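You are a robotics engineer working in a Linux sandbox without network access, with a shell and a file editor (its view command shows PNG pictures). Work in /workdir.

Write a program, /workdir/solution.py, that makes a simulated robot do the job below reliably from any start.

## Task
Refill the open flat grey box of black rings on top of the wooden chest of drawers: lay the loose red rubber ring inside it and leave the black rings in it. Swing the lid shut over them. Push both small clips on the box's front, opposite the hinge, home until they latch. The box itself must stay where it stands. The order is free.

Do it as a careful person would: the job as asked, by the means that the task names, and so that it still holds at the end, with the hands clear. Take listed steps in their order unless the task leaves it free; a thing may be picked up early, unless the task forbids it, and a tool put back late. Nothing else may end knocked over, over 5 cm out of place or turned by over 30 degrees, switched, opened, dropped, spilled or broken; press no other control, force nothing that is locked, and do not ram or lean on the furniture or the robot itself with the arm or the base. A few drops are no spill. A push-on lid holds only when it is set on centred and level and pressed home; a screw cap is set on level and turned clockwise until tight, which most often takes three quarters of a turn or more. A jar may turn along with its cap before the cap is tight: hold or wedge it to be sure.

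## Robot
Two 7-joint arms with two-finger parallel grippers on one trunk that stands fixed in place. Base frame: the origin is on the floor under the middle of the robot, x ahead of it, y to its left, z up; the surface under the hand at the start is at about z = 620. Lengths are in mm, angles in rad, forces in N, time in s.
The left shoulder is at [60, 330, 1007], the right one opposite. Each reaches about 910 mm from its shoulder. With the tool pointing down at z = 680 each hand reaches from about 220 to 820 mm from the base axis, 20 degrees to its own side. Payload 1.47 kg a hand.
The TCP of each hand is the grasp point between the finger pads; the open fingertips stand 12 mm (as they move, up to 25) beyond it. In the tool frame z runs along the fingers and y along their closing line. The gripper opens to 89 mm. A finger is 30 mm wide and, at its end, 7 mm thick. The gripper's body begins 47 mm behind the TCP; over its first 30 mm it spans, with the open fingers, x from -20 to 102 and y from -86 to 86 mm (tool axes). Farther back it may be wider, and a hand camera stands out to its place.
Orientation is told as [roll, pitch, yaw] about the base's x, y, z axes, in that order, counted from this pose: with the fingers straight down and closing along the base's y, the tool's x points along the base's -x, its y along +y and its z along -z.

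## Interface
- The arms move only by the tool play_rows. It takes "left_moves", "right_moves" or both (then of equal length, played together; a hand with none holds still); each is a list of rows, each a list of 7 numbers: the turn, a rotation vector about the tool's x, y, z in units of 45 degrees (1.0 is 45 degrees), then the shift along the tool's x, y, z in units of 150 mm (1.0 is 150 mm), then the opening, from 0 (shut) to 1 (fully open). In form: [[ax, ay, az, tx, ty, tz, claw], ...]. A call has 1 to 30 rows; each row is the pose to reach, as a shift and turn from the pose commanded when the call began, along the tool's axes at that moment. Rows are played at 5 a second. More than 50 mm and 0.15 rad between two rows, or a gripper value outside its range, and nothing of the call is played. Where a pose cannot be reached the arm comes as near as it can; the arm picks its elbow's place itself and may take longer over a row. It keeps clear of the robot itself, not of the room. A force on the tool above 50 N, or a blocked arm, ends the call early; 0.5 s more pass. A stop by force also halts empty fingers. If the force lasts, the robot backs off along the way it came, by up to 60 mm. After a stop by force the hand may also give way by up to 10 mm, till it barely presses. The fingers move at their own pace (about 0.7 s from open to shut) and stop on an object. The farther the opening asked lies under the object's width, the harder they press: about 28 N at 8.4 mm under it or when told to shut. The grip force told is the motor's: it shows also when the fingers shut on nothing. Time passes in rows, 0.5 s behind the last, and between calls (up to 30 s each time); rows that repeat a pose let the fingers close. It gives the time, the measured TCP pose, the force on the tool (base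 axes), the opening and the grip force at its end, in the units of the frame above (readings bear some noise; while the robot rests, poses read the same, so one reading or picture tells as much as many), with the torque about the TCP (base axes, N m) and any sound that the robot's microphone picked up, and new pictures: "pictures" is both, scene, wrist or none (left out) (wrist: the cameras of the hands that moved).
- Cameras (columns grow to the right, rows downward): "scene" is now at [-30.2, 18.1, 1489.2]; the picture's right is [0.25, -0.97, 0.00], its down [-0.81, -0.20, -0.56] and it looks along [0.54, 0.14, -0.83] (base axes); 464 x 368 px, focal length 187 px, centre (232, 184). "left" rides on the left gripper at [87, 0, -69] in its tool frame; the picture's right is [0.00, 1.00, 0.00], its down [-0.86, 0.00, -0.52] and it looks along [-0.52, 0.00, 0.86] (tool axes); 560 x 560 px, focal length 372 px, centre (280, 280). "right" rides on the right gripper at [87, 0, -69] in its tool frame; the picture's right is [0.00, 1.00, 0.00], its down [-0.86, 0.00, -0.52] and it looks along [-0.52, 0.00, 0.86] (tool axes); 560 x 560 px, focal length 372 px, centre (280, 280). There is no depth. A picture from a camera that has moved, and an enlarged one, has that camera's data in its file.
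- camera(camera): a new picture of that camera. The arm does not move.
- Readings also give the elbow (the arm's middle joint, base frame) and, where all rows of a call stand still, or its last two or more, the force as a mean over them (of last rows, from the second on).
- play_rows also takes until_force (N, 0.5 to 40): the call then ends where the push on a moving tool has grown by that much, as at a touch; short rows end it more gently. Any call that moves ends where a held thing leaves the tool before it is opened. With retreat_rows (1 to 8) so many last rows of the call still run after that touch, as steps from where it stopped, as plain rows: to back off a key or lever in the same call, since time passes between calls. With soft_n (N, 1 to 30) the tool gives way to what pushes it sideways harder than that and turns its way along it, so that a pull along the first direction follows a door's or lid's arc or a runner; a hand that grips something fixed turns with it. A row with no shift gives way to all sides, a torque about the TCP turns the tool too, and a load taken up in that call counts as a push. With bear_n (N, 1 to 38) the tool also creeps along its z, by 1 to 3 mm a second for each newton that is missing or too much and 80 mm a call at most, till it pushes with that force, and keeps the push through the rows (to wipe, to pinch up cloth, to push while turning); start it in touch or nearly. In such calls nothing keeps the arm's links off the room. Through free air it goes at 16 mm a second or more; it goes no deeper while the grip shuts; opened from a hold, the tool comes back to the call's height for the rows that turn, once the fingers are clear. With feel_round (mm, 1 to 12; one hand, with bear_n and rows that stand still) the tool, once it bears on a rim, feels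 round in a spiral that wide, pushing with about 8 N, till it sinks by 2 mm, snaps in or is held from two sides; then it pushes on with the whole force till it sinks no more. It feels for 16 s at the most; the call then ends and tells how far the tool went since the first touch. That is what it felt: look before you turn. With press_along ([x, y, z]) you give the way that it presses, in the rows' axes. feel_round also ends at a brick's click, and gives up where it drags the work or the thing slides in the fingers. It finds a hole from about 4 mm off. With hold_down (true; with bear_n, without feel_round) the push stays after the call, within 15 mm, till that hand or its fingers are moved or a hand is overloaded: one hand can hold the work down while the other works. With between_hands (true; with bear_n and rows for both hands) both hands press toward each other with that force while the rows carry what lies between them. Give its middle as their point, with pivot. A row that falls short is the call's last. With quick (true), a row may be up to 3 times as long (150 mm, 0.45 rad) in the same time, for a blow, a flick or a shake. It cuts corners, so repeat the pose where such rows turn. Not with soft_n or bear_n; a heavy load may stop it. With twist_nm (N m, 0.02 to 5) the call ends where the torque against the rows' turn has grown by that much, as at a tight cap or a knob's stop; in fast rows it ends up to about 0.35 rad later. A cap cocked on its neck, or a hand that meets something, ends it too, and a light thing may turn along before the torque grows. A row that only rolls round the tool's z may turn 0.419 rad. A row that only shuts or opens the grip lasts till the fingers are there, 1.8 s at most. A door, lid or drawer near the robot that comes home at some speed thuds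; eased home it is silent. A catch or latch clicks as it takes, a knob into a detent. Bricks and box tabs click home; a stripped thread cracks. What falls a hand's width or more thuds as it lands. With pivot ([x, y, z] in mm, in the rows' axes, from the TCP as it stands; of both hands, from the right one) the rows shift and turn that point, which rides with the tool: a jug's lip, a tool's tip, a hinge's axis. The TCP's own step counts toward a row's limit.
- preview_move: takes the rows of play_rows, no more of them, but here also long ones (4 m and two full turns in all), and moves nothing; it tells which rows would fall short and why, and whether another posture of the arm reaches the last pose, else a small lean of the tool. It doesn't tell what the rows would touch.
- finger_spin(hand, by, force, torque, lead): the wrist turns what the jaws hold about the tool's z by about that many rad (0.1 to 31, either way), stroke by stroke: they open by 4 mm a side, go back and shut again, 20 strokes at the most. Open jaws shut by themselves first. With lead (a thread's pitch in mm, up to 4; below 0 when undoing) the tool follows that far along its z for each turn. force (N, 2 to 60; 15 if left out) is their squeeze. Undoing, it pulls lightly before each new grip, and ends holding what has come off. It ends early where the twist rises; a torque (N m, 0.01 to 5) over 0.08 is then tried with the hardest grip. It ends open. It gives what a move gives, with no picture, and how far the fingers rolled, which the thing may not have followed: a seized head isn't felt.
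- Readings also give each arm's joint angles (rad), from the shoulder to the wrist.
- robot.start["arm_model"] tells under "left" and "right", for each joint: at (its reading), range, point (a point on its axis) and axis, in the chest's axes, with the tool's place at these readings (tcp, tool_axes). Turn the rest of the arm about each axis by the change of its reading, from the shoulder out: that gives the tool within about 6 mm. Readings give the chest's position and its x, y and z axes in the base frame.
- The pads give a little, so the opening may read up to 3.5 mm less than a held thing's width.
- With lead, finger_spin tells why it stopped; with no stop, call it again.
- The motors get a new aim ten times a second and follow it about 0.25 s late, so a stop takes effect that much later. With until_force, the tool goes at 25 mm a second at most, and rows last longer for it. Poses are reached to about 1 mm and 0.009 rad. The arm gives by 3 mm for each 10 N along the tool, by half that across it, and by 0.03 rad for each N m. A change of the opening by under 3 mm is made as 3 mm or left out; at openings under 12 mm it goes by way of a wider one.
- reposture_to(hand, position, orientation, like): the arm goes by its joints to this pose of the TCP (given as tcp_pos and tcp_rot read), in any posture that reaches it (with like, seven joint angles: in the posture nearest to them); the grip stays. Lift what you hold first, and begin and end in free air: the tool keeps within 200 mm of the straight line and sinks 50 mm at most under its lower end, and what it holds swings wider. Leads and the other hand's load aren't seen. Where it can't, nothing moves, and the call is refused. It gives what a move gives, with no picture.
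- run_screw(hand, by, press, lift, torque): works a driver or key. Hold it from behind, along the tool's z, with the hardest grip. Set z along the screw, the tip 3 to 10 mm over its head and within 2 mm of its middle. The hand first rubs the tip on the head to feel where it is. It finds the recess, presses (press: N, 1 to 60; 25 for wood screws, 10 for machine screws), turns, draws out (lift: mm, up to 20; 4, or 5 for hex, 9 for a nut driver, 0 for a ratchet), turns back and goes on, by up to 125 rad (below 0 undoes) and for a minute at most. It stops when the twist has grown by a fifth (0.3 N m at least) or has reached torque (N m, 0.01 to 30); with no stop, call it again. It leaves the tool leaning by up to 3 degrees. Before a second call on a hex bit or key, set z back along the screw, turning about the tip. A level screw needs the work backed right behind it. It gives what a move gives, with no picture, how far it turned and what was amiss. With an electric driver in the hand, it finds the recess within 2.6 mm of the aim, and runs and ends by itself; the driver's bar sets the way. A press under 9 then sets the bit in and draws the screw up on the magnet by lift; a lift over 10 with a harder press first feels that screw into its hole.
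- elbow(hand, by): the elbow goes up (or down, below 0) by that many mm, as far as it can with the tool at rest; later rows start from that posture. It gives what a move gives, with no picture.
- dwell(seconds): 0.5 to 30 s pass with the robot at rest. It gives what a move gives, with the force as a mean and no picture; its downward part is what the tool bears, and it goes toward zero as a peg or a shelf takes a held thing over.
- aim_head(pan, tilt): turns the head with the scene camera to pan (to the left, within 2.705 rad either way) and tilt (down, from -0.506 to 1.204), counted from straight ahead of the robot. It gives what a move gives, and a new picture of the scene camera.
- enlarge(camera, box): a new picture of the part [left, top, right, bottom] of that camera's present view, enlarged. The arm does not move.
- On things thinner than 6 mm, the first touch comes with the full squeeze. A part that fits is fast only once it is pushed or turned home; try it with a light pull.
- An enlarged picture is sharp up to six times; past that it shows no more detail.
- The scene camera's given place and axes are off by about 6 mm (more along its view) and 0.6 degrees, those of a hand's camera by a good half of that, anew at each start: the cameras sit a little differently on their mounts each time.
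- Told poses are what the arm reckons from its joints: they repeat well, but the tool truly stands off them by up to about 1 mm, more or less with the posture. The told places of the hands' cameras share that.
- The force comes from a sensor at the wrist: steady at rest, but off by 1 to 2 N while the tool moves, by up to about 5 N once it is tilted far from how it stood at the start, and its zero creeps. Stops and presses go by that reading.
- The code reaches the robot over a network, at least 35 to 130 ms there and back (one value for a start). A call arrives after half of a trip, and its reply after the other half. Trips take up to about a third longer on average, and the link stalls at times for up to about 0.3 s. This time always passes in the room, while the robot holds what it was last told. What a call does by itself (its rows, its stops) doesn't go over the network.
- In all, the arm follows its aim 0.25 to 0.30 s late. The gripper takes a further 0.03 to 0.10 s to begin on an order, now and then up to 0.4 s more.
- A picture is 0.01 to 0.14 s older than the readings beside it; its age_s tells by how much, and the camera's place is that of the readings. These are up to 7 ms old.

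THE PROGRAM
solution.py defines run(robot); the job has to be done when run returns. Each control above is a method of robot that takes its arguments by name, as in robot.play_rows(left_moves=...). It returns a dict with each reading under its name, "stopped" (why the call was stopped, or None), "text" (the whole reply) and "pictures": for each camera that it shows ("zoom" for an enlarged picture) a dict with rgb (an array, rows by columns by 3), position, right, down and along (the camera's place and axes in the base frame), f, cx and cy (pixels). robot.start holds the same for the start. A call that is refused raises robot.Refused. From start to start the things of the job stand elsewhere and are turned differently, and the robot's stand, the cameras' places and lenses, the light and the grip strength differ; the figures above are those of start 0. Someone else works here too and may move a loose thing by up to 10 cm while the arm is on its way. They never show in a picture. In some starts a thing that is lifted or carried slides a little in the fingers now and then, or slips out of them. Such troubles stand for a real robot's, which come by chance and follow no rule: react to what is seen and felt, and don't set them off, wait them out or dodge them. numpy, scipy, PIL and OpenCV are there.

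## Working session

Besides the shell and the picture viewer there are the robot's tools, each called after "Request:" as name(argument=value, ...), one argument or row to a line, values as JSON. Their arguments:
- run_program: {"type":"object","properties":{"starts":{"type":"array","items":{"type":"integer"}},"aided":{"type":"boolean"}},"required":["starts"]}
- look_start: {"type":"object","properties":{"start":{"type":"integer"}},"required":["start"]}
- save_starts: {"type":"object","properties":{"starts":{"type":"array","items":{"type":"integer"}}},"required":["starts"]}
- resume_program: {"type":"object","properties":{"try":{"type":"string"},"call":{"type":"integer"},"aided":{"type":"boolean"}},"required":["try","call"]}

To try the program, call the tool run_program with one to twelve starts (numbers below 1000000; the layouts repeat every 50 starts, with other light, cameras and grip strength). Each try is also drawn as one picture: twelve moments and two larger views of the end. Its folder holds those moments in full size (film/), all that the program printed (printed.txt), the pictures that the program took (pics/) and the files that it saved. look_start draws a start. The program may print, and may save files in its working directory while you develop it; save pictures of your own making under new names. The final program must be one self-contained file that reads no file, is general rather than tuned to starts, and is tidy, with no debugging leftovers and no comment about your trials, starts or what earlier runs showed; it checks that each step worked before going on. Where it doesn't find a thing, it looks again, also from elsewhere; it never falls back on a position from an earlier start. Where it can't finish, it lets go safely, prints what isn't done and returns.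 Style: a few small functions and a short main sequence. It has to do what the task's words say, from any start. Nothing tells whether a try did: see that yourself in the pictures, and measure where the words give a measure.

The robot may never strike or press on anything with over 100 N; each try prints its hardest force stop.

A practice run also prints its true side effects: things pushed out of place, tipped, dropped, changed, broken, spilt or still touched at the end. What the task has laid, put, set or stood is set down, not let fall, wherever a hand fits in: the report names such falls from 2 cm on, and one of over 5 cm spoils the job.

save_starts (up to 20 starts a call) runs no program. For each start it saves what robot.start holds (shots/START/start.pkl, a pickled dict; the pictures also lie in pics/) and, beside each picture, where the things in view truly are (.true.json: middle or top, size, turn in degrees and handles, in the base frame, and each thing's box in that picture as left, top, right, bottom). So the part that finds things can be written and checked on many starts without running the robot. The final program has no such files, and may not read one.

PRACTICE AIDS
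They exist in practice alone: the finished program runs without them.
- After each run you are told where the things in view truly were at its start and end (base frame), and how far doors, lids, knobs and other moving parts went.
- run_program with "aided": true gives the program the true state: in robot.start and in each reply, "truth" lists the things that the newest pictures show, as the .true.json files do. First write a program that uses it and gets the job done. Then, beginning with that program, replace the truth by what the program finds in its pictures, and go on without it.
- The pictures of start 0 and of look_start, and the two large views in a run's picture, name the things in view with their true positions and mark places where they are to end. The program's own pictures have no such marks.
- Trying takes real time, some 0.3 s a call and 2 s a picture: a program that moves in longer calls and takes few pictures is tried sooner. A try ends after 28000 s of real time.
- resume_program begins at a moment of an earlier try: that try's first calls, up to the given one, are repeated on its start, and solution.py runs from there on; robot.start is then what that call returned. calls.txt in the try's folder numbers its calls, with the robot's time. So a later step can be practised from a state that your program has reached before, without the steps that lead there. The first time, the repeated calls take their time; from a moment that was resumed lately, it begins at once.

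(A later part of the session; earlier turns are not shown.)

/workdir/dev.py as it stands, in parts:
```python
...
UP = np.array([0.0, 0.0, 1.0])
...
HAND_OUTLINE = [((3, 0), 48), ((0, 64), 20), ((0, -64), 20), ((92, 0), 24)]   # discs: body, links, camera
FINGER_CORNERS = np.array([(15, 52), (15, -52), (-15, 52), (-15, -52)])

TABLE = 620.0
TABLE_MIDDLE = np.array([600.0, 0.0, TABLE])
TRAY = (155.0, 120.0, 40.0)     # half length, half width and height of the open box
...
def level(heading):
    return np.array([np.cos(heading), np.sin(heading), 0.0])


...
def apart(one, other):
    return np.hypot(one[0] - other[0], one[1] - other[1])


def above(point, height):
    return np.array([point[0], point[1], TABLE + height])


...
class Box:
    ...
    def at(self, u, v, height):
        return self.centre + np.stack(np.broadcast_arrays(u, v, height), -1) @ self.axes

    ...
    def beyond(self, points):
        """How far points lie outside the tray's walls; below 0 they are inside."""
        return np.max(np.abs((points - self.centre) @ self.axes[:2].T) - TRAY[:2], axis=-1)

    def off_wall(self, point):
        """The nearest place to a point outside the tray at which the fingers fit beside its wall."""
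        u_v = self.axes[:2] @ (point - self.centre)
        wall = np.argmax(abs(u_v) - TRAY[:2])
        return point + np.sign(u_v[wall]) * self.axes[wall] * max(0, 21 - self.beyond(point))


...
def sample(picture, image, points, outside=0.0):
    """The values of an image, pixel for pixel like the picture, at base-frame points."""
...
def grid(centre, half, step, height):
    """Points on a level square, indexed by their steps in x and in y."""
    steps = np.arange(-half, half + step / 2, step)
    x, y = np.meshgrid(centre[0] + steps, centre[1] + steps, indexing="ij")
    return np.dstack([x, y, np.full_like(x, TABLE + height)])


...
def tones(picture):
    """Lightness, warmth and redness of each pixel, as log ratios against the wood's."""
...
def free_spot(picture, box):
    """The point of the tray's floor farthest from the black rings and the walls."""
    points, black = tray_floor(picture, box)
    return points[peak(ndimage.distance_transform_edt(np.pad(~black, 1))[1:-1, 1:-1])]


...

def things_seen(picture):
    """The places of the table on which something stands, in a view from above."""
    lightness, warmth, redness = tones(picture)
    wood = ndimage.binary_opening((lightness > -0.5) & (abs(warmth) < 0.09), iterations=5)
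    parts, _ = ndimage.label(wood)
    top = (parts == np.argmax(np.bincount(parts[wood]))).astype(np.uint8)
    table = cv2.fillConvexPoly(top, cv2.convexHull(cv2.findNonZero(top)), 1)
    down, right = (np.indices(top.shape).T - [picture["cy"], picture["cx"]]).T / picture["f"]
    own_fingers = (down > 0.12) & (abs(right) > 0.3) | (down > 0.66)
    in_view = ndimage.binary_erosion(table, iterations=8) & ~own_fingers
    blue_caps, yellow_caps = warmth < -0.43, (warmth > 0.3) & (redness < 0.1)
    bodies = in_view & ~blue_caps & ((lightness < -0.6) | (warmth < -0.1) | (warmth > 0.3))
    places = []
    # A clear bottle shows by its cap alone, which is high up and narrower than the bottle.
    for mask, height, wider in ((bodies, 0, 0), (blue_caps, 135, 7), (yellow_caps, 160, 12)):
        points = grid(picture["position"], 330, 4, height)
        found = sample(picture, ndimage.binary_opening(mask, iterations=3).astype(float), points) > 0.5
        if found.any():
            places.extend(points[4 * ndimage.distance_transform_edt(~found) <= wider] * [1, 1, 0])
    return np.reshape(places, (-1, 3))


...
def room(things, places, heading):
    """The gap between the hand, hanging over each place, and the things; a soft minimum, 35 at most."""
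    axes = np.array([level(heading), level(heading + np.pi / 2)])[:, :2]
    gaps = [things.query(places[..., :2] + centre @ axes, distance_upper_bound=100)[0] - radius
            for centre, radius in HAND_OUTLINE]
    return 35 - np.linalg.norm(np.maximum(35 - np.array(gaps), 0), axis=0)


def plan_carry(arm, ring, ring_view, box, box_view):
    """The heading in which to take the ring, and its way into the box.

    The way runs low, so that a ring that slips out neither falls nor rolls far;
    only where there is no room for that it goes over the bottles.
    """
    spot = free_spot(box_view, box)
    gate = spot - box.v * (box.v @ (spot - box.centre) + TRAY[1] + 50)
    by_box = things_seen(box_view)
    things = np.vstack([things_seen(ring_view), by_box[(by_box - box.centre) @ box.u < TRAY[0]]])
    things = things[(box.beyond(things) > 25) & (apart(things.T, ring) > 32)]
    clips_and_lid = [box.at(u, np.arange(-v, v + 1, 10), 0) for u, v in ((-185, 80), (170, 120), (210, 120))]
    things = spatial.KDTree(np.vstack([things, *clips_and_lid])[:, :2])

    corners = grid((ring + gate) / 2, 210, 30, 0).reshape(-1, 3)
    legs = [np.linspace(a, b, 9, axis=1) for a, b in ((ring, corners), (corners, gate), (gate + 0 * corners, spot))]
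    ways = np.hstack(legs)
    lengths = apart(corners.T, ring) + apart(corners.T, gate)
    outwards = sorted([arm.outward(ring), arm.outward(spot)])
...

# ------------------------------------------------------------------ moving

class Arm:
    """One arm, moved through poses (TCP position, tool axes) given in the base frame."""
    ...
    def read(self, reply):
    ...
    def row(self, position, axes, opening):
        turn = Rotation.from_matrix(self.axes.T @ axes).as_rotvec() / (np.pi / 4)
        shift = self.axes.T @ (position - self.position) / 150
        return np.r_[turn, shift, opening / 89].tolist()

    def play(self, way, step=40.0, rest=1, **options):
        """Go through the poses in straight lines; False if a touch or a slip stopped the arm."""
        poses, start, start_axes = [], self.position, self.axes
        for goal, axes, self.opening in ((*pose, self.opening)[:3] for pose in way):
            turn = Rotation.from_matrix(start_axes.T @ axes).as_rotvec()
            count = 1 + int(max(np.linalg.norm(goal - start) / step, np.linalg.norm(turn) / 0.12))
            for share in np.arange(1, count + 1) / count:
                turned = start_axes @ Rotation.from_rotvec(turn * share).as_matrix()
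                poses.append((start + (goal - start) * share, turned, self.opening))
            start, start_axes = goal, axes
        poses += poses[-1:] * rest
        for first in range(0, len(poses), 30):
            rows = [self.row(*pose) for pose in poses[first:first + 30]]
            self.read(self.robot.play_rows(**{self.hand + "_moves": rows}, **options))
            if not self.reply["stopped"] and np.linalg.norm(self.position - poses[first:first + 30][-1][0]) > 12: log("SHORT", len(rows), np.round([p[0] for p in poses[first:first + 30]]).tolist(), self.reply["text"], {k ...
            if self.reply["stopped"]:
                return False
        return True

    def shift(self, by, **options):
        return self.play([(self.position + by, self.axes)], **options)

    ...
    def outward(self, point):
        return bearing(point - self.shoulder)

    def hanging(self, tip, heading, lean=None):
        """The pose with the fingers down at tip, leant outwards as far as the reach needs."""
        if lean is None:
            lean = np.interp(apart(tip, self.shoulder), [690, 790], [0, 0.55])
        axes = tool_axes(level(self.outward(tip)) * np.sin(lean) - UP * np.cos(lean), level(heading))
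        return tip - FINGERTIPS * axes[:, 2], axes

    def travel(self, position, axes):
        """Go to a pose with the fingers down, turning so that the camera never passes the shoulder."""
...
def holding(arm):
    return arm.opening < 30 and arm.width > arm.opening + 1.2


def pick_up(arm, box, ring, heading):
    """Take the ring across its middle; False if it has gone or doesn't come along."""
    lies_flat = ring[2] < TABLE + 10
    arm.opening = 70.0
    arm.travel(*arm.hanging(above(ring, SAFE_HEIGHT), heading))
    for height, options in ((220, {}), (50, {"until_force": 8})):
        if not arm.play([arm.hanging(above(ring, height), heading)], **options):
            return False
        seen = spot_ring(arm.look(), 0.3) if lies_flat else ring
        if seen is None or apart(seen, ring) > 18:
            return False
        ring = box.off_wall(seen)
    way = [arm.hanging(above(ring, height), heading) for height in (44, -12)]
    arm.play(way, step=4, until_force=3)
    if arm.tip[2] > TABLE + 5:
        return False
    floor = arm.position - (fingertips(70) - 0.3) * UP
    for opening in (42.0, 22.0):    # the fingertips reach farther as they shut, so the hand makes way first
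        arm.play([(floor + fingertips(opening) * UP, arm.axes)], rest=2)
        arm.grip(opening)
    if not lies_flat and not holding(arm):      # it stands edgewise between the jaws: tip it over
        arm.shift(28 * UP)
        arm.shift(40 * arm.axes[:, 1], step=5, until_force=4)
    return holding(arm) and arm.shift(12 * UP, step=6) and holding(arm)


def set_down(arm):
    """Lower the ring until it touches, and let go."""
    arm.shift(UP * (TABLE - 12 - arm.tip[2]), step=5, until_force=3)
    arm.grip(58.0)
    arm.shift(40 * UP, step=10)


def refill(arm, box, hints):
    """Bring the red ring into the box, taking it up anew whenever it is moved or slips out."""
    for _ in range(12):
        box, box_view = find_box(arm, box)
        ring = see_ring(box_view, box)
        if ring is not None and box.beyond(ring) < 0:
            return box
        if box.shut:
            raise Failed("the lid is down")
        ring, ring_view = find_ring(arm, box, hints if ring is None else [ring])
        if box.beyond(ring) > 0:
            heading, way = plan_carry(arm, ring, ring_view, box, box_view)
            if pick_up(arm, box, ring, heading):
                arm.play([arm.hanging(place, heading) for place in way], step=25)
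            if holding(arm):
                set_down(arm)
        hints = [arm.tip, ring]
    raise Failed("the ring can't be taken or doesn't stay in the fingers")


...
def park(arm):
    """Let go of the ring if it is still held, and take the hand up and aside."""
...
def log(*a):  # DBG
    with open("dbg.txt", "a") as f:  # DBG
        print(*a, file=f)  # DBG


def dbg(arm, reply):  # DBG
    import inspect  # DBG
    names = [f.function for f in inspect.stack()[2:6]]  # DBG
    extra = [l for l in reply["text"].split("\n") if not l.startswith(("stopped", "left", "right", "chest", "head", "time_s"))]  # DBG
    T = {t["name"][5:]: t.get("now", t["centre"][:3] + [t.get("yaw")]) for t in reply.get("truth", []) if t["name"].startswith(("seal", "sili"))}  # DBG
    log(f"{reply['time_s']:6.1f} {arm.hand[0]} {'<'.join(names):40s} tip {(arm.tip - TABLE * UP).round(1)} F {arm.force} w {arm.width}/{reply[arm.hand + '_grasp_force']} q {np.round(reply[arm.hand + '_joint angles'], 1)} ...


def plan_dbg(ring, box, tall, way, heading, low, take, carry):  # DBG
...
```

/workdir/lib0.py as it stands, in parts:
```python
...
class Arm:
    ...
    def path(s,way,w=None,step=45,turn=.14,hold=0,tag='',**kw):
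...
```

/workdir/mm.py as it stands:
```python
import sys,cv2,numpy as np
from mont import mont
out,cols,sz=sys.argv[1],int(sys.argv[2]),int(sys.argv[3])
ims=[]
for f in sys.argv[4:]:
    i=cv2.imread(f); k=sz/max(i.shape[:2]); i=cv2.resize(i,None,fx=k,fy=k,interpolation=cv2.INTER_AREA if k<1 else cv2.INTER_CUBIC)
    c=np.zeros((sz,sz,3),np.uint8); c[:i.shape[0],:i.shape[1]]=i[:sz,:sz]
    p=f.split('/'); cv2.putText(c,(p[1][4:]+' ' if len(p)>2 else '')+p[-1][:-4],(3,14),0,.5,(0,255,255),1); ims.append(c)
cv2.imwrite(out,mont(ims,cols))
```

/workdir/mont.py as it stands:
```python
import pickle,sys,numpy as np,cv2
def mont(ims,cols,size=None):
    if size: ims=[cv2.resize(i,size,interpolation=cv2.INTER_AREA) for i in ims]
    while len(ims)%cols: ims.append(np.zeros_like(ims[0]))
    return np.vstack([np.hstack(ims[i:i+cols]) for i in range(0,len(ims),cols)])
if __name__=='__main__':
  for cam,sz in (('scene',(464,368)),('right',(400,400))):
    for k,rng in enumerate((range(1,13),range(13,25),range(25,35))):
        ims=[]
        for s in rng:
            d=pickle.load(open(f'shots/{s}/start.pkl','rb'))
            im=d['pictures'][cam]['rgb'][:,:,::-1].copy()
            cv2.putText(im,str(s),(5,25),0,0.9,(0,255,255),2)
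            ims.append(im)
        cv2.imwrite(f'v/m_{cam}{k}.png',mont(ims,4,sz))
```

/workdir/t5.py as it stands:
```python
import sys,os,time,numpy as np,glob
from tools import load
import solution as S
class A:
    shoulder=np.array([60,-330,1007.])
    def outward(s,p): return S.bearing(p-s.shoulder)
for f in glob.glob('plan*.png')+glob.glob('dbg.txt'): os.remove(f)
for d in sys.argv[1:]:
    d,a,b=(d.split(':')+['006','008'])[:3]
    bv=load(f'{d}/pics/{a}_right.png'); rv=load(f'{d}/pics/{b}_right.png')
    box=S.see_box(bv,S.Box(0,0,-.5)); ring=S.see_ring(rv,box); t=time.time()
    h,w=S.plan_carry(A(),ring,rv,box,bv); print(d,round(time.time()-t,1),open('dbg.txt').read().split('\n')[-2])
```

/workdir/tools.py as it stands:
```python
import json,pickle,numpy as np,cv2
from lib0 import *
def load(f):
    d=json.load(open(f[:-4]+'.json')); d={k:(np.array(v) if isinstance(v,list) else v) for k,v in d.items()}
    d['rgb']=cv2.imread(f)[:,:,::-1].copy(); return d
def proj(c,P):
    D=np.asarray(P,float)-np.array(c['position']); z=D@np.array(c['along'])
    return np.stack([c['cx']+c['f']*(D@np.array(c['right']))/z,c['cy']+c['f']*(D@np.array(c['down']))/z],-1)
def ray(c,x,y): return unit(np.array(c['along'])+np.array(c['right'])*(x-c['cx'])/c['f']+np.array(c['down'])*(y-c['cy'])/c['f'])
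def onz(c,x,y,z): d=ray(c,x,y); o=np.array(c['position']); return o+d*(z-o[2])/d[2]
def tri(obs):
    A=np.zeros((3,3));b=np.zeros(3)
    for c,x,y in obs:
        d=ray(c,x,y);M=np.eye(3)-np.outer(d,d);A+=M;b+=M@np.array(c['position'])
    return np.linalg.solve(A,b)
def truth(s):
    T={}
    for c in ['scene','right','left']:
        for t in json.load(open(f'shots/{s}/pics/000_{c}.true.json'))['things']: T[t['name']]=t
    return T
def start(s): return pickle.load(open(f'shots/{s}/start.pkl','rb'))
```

View /tmp/a.png

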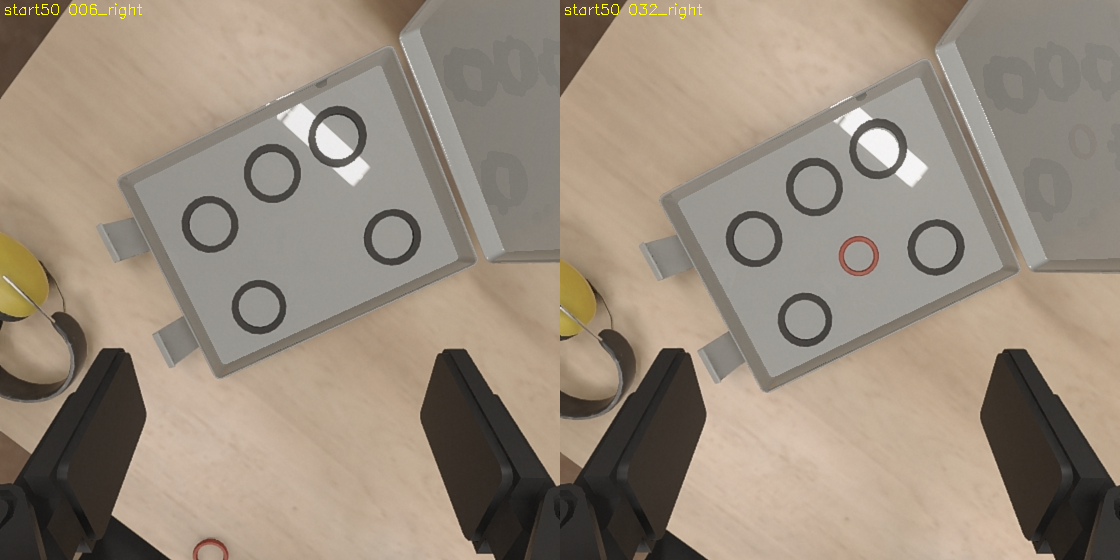

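```bash
cd /workdir && python3 - <<'E'
s=open('dev.py').read()
def rep(old,new):
    global s
    assert s.count(old)==1,(s.count(old),old)
    s=s.replace(old,new)

rep('''def things_seen(picture):
    """The places of the table on which something stands, in a view from above."""
    lightness, warmth, redness = tones(picture)
    wood = ndimage.binary_opening((lightness > -0.5) & (abs(warmth) < 0.09), iterations=5)
    parts, _ = ndimage.label(wood)
    top = (parts == np.argmax(np.bincount(parts[wood]))).astype(np.uint8)
    table = cv2.fillConvexPoly(top, cv2.convexHull(cv2.findNonZero(top)), 1)
    down, right = (np.indices(top.shape).T - [picture["cy"], picture["cx"]]).T / picture["f"]
    own_fingers = (down > 0.12) & (abs(right) > 0.3) | (down > 0.66)
    in_view = ndimage.binary_erosion(table, iterations=8) & ~own_fingers
''','''def table_seen(picture, margin):
    """The pixels that lie that far within the outline of the table's top."""
    lightness, warmth, _ = tones(picture)
    wood = ndimage.binary_opening((lightness > -0.5) & (abs(warmth) < 0.09), iterations=5)
    parts, _ = ndimage.label(wood)
    top = (parts == np.argmax(np.bincount(parts[wood]))).astype(np.uint8)
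    top = cv2.fillConvexPoly(top, cv2.convexHull(cv2.findNonZero(top)), 1)
    return ndimage.binary_erosion(top, iterations=margin)


def things_seen(picture):
    """The places of the table on which something stands, in a view from above."""
    lightness, warmth, redness = tones(picture)
    down, right = (np.indices(lightness.shape).T - [picture["cy"], picture["cx"]]).T / picture["f"]
    own_fingers = (down > 0.12) & (abs(right) > 0.3) | (down > 0.66)
    in_view = table_seen(picture, 8) & ~own_fingers
''')

a=s.index("def plan_carry("); b=s.index("# ------------------------------------------------------------------ moving")
s=s[:a]+'''def obstacles(ring, ring_view, box, box_view):
    """What a low hand must keep off: the things on the table, the clips, the lid and the robot's trunk."""
    by_box = things_seen(box_view)
    things = np.vstack([things_seen(ring_view), by_box[(by_box - box.centre) @ box.u < TRAY[0]]])
    things = things[(box.beyond(things) > 25) & (apart(things.T, ring) > 32)]
    clips_and_lid = [box.at(u, np.arange(-v, v + 1, 10), 0) for u, v in ((-185, 80), (170, 120), (210, 120))]
    trunk = [(TRUNK_FRONT, y, 0) for y in range(-500, 501, 10)]
    return spatial.KDTree(np.vstack([things, *clips_and_lid, trunk])[:, :2])


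def plan_carry(arm, ring, ring_view, box, box_view, spot):
    """The heading in which to take the ring, and a low way to the spot; None if there is no room for one.

    On a low way, a ring that slips out neither falls nor rolls far.
    """
    things = obstacles(ring, ring_view, box, box_view)
    gate = spot - box.v * (box.v @ (spot - box.centre) + TRAY[1] + 50)
    corners = grid((ring + gate) / 2, 210, 30, 0).reshape(-1, 3)
    on_table = sum(sample(view, table_seen(view, 40).astype(float), corners) for view in (ring_view, box_view))
    corners = np.vstack([gate, corners[on_table > 0.5]])
    legs = [np.linspace(a, b, 9, axis=1) for a, b in ((ring, corners), (corners, gate), (gate + 0 * corners, spot))]
    ways = np.hstack(legs)
    lengths = apart(corners.T, ring) + apart(corners.T, gate)
    outwards = sorted([arm.outward(ring), arm.outward(spot)])
    choices = []
    for heading in np.arange(outwards[1] - 2.7, outwards[0] + 2.7, 0.1):
        fingers = box.off_wall(ring) + FINGER_CORNERS @ [level(heading), level(heading + np.pi / 2)]
        to_take = min(room(things, ring, heading), 2 * box.beyond(fingers).min())
        to_carry = room(things, ways, heading).min(axis=1)
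        best = np.argmax(to_carry - lengths / 15)
        merit = 2 * to_take + to_carry[best] - lengths[best] / 15 - 2 * abs(heading - np.mean(outwards))
        choices.append((merit, heading, best, to_carry[best] > min(to_take - 3, 0)))
    _, heading, best, free = max(choices)
    plan_dbg(ring, box, np.vstack([things.data, corners[:, :2]]), ways[best], heading, free, room(things, ring, heading), room(things, ways[best], heading).min())  # DBG
    return heading, [above(p, np.interp(box.beyond(p), [70, 130], [50, 14])) for p in ways[best]] if free else None


'''+s[b:]

rep('''FINGER_CORNERS = np.array([(15, 52), (15, -52), (-15, 52), (-15, -52)])
''','''FINGER_CORNERS = np.array([(15, 52), (15, -52), (-15, 52), (-15, -52)])
TRUNK_FRONT = 155.0
''')

rep('''        """Go through the poses in straight lines; False if a touch or a slip stopped the arm."""''',
    '''        """Go through the poses in straight lines; False if a touch, a slip or its reach stopped the arm."""''')
rep('''        for first in range(0, len(poses), 30):
            rows = [self.row(*pose) for pose in poses[first:first + 30]]
''','''        for part in (poses[first:first + 30] for first in range(0, len(poses), 30)):
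            rows = [self.row(*pose) for pose in part]
''')
i=s.index('            if not self.reply["stopped"] and np.linalg.norm'); j=s.index("\n",i)
s=s[:i]+'''            if "out of reach" in self.reply["text"]: log("SHORT", [l for l in self.reply["text"].split("\\n") if "out of reach" in l])  # DBG'''+s[j:]
rep('''            if self.reply["stopped"]:
                return False
''','''            if self.reply["stopped"] or np.linalg.norm(self.position - part[-1][0]) > 15:
                return False
''')

rep('''def refill(arm, box, hints):''','''def carry(arm, heading, low_way, spot):
    """Take the ring along the low way, or over the bottles where there is none or it is barred; lay it down."""
    arrived = low_way and arm.play([arm.hanging(place, heading) for place in low_way], step=25)
    if holding(arm) and not arrived:
        high_way = [above(arm.tip, 165), above(spot, 165), above(spot, 50)]
        arm.play([arm.hanging(place, heading) for place in high_way], step=25)
    if holding(arm):
        set_down(arm)


def refill(arm, box, hints):''')
rep('''            heading, way = plan_carry(arm, ring, ring_view, box, box_view)
            if pick_up(arm, box, ring, heading):
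                arm.play([arm.hanging(place, heading) for place in way], step=25)
            if holding(arm):
                set_down(arm)
''','''            spot = free_spot(box_view, box)
            heading, low_way = plan_carry(arm, ring, ring_view, box, box_view, spot)
            if pick_up(arm, box, ring, heading):
                carry(arm, heading, low_way, spot)
''')
rep('''    return holding(arm) and arm.shift(12 * UP, step=6) and holding(arm)
''','''    arm.shift(12 * UP, step=6)
    return holding(arm)
''')
open('dev.py','w').write(s)
E
cp dev.py solution.py
sed -i 's/h,w=S.plan_carry(A(),ring,rv,box,bv)/h,w=S.plan_carry(A(),ring,rv,box,bv,S.free_spot(bv,box))/' t5.py
python3 t5.py runs/035_start{2,10,11,23,25,27,28,33,3,20,50,79} runs/032_start{7,19,21,22,24,26,30,31,32,34,15} 2>&1 | tail -24; python3 mm.py /tmp/a.png 4 400 plan00.png plan01.png plan04.png plan06.png plan07.png plan08.png plan10.png plan18.png
```

```text
runs/035_start2 0.5   heading 151 low True 8.3 8.3
runs/035_start10 0.4   heading 85 low True 34.0 20.7
runs/035_start11 0.4   heading 155 low True -2.2 -2.2
runs/035_start23 0.5   heading 108 low True 35.0 34.9
Traceback (most recent call last):
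  File "/workdir/t5.py", line 10, in <module>
    bv=load(f'{d}/pics/{a}_right.png'); rv=load(f'{d}/pics/{b}_right.png')
                                           ~~~~^^^^^^^^^^^^^^^^^^^^^^^^^^^
  File "/workdir/tools.py", line 4, in load
    d=json.load(open(f[:-4]+'.json')); d={k:(np.array(v) if isinstance(v,list) else v) for k,v in d.items()}
                ~~~~^^^^^^^^^^^^^^^^
FileNotFoundError: [Errno 2] No such file or directory: 'runs/035_start25/pics/008_right.json'[ WARN:0@0.015] global loadsave.cpp:275 findDecoder imread_('plan04.png'): can't open/read file: check file path/integrity
Traceback (most recent call last):
  File "/workdir/mm.py", line 6, in <module>
    i=cv2.imread(f); k=sz/max(i.shape[:2]); i=cv2.resize(i,None,fx=k,fy=k,interpolation=cv2.INTER_AREA if k<1 else cv2.INTER_CUBIC)
                              ^^^^^^^
AttributeError: 'NoneType' object has no attribute 'shape'
```

View /tmp/a.png

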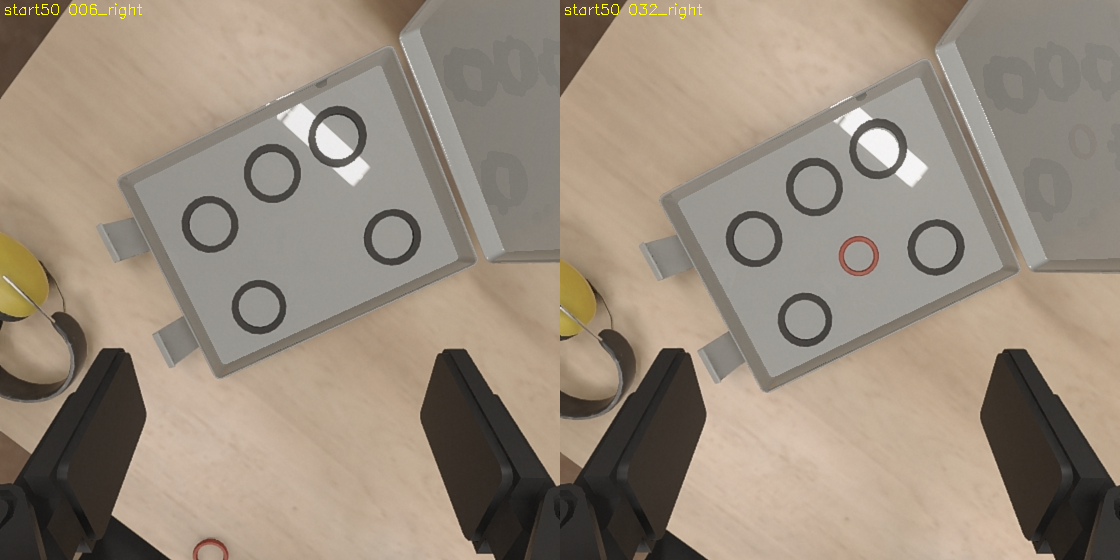

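```bash
cd /workdir && python3 - <<'E'
s=open('t5.py').read()
s=s.replace("""    d,a,b=(d.split(':')+['006','008'])[:3]
""","""    a,b=[os.path.basename(f)[:3] for f in sorted(glob.glob(d+'/pics/*_right.png'))[1:3]]
""")
open('t5.py','w').write(s)
E
python3 t5.py runs/035_start{2,10,11,23,25,27,28,33,3,20,50,79} runs/032_start{7,19,21,22,24,26,30,31,32,34,15} 2>&1 | tail -24; python3 mm.py /tmp/a.png 4 400 plan00.png plan01.png plan04.png plan06.png plan07.png plan08.png plan10.png plan18.png
```

```text
runs/035_start2 0.5   heading 151 low True 8.3 8.3
runs/035_start10 0.4   heading 85 low True 34.0 20.7
runs/035_start11 0.4   heading 155 low True -2.2 -2.2
runs/035_start23 0.5   heading 108 low True 35.0 34.9
runs/035_start25 0.4   heading 36 low True 35.0 35.0
runs/035_start27 0.4   heading 182 low True -14.2 -14.2
runs/035_start28 0.5   heading 147 low True 21.5 21.1
runs/035_start33 0.4   heading 133 low True 25.9 23.5
runs/035_start3 0.5   heading 8 low True 22.2 22.2
runs/035_start20 0.6   heading 15 low True 25.9 25.9
runs/035_start50 0.4   heading 49 low True 35.0 35.0
runs/035_start79 0.6   heading 8 low True 35.0 35.0
runs/032_start7 0.5   heading -51 low True 35.0 29.3
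runs/032_start19 0.6   heading 85 low True 35.0 35.0
runs/032_start21 0.6   heading -1 low True 35.0 35.0
runs/032_start22 0.6   heading 146 low False 14.8 -5.1
runs/032_start24 1.0   heading -115 low True -12.7 -12.7
runs/032_start26 0.5   heading 33 low True 35.0 35.0
runs/032_start30 0.4   heading 36 low True 35.0 35.0
runs/032_start31 0.4   heading 72 low True 35.0 35.0
runs/032_start32 0.5   heading 148 low True 34.7 21.4
runs/032_start34 0.5   heading 173 low True -4.0 -4.0
runs/032_start15 0.6   heading 68 low True 35.0 35.0
```

View /tmp/a.png

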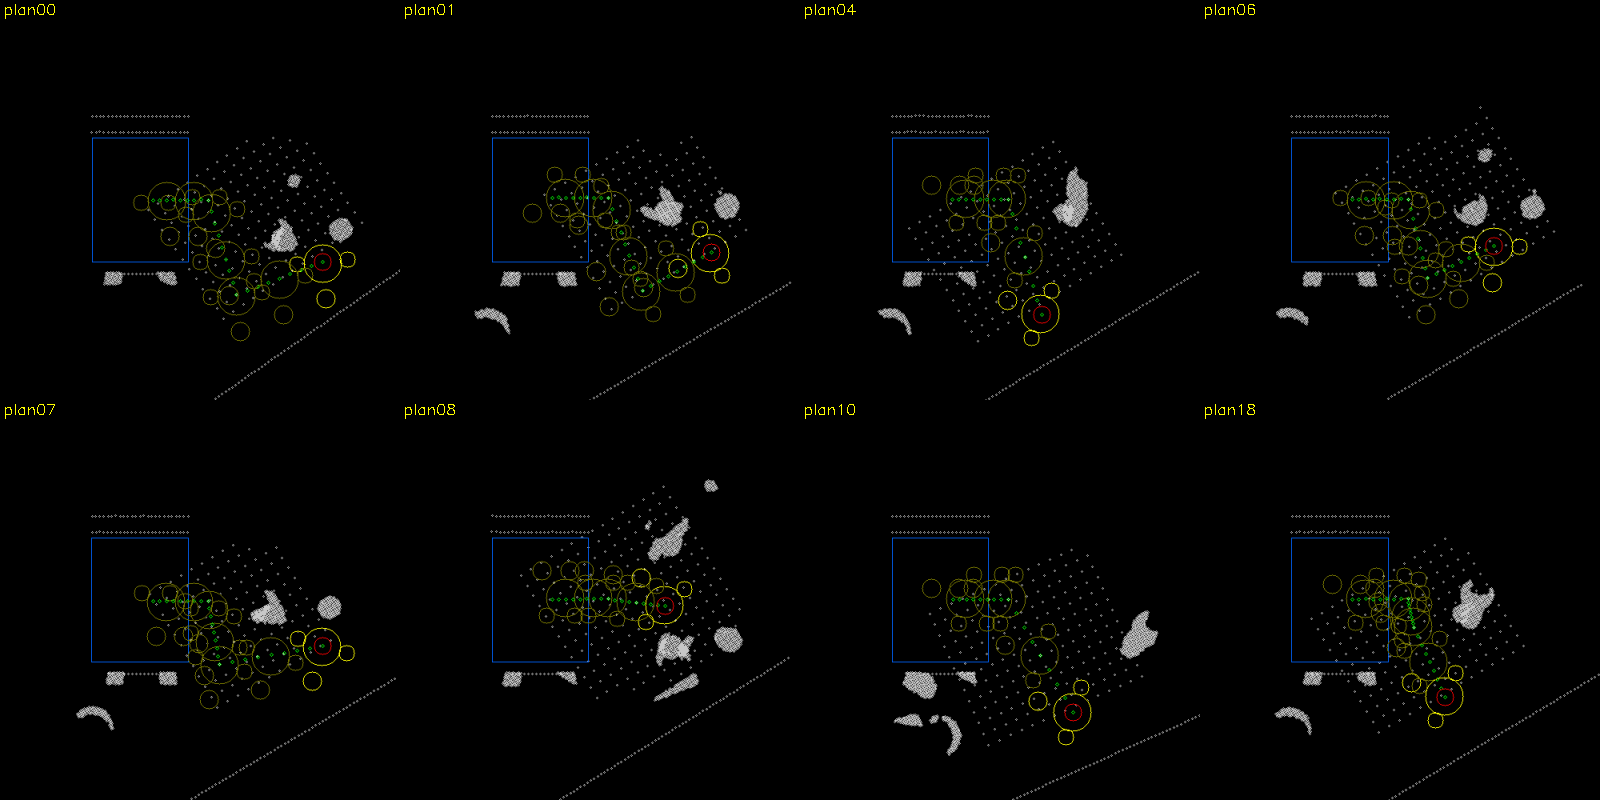

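```bash
cd /workdir && cp dev.py solution.py; cat >> solution.py <<'E'


def run(robot):
    import re
    left, arm = Arm(robot, "left"), Arm(robot, "right")
    park(left)
    arm.opening = 70.0
    for y in (-420, -330, -240, -120, 20, 160):
        for hd in (-135, -90, -45, 0, 45, 90, 135, 180):
            h = np.radians(hd)
            if abs((h - arm.outward((270, y, 0)) + np.pi) % (2 * np.pi) - np.pi) > 2.7:
                continue
            arm.travel(*arm.hanging(above((320, y), 310), h))
            out = []
            for x in (235, 250, 265, 280):
                rows = [arm.row(*arm.hanging(above((x, y), z), h), 70) for z in (310, 220, 130, 50, 0)]
                t = robot.preview_move(right_moves=rows)["text"]
                out.append("ok" if "every row" in t else ",".join(a + ("B" if "body" in b else "j") + c for a, b, c in re.findall(r"row (\d): (.*?); short by (\d+)", t)) or t[:90])
            print(y, hd, out)
E
```

```text
(no output)
```

Request:
resume_program(
  try="035_start2",
  call=3,
  aided=false,
)

```text
start 2: the program ran to its end; ended at 154 s after 201 calls; force stops 0; side effects: none; picture: runs/039_start2/film.png
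truly, at the start (base frame, mm): silicone seal middle [278.0, -317.0, 623.0], turned 92.0 degrees; seal box middle [666.0, -25.0, 640.0], turned -125.0 degrees; seal box lid middle [850.0, -153.0, 807.0], turned to 106.4 degrees (shut 0.0, open 110.0); seal box left clip middle [558.0, 123.0, 664.0], turned to 30.0 degrees (shut 0.0, open 80.0); seal box right clip middle [490.0, 25.0, 664.0], turned to 30.0 degrees (shut 0.0, open 80.0); cap middle [379.0, -270.0, 749.0], turned 140.0 degrees
truly, at the end (base frame, mm): silicone seal middle [278.0, -317.0, 623.0], turned 92.0 degrees; seal box middle [666.0, -25.0, 640.0], turned -125.0 degrees; seal box lid middle [850.0, -153.0, 807.0], turned to 106.4 degrees (shut 0.0, open 110.0); seal box left clip middle [558.0, 123.0, 664.0], turned to 30.0 degrees (shut 0.0, open 80.0); seal box right clip middle [490.0, 25.0, 664.0], turned to 30.0 degrees (shut 0.0, open 80.0); ear defenders middle [379.0, 300.0, 661.0], turned 160.0 degrees
truly, parts that move: seal box lid turns from 0 (shut) to 110 (open) degrees: 106.4 at the start, 106.4 to 106.4 on the way, 106.4 at the end; seal box left clip turns from 0 (shut) to 80 (open) degrees: 30 at the start, 30 to 30 on the way, 30 at the end; seal box right clip turns from 0 (shut) to 80 (open) degrees: 30 at the start, 30 to 30 on the way, 30 at the end; top sheet stock chest drawer slides from 0 (shut) to 613 (open) mm: 0 at the start, 0 to 0 on the way, 0 at the end
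-420 -135 ['ok', 'ok', 'ok', 'ok']
-420 -90 ['4B4', 'ok', 'ok', 'ok']
-420 -45 ['ok', 'ok', 'ok', 'ok']
-420 0 ['ok', 'ok', 'ok', 'ok']
-420 45 ['ok', 'ok', 'ok', 'ok']
-420 90 ['4B4', 'ok', 'ok', 'ok']
-330 -135 ['3j23', 'ok', 'ok', 'ok']
-330 -90 ['4B80', 'ok', 'ok', 'ok']
-330 -45 ['4B80', 'ok', 'ok', 'ok']
-330 0 ['4B80', 'ok', 'ok', 'ok']
-330 45 ['4B80', 'ok', 'ok', 'ok']
-330 90 ['4B80', 'ok', 'ok', 'ok']
-330 135 ['4B80', 'ok', 'ok', 'ok']
-240 -90 ['4B4', 'ok', 'ok', 'ok']
-240 -45 ['ok', 'ok', 'ok', 'ok']
-240 0 ['ok', 'ok', 'ok', 'ok']
-240 45 ['ok', 'ok', 'ok', 'ok']
-240 90 ['4j18', 'ok', 'ok', 'ok']
-240 135 ['5B35', 'ok', 'ok', 'ok']
-120 -90 ['4B4', 'ok', 'ok', 'ok']
-120 -45 ['ok', 'ok', 'ok', 'ok']
-120 0 ['ok', 'ok', 'ok', 'ok']
-120 45 ['ok', 'ok', 'ok', 'ok']
-120 90 ['4B4', 'ok', 'ok', 'ok']
-120 135 ['5B35', 'ok', 'ok', 'ok']
-120 180 ['5B35', '5B35', '5B25', 'ok']
20 -90 ['4B4', 'ok', 'ok', 'ok']
20 -45 ['ok', 'ok', 'ok', 'ok']
20 0 ['ok', 'ok', 'ok', 'ok']
20 45 ['ok', 'ok', 'ok', 'ok']
20 90 ['4B4', 'ok', 'ok', 'ok']
20 135 ['5B36', 'ok', 'ok', 'ok']
20 180 ['5B35', '5B35', '5B24', 'ok']
160 -45 ['ok', 'ok', 'ok', 'ok']
160 0 ['ok', 'ok', 'ok', 'ok']
160 45 ['ok', 'ok', 'ok', 'ok']
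160 90 ['5B52', 'ok', 'ok', 'ok']
160 135 ['5B35', 'ok', 'ok', 'ok']
160 180 ['5B35', '5B35', '5B24', 'ok']
```

```bash
cd /workdir && cp dev.py solution.py && cat > summ3.sh <<'E'
for d in "$@"; do echo "== $d: $(cat $d/dbg.txt $d/printed.txt | grep -E '^  (heading|push|clip)|SHORT|Stopped|Error|left the tool|passed its limit|set_down.*stopped' | sed -E 's/ F \[.*stopped in row [0-9]+ \(right hand\): (.{30}).*/ \1/; s/holder.*//; s/ +/ /g; s/play<//; s/the force on the tool changed/touch/' | tr '\n' '|' | cut -c1-600)"; done
E
```

```text
(no output)
```

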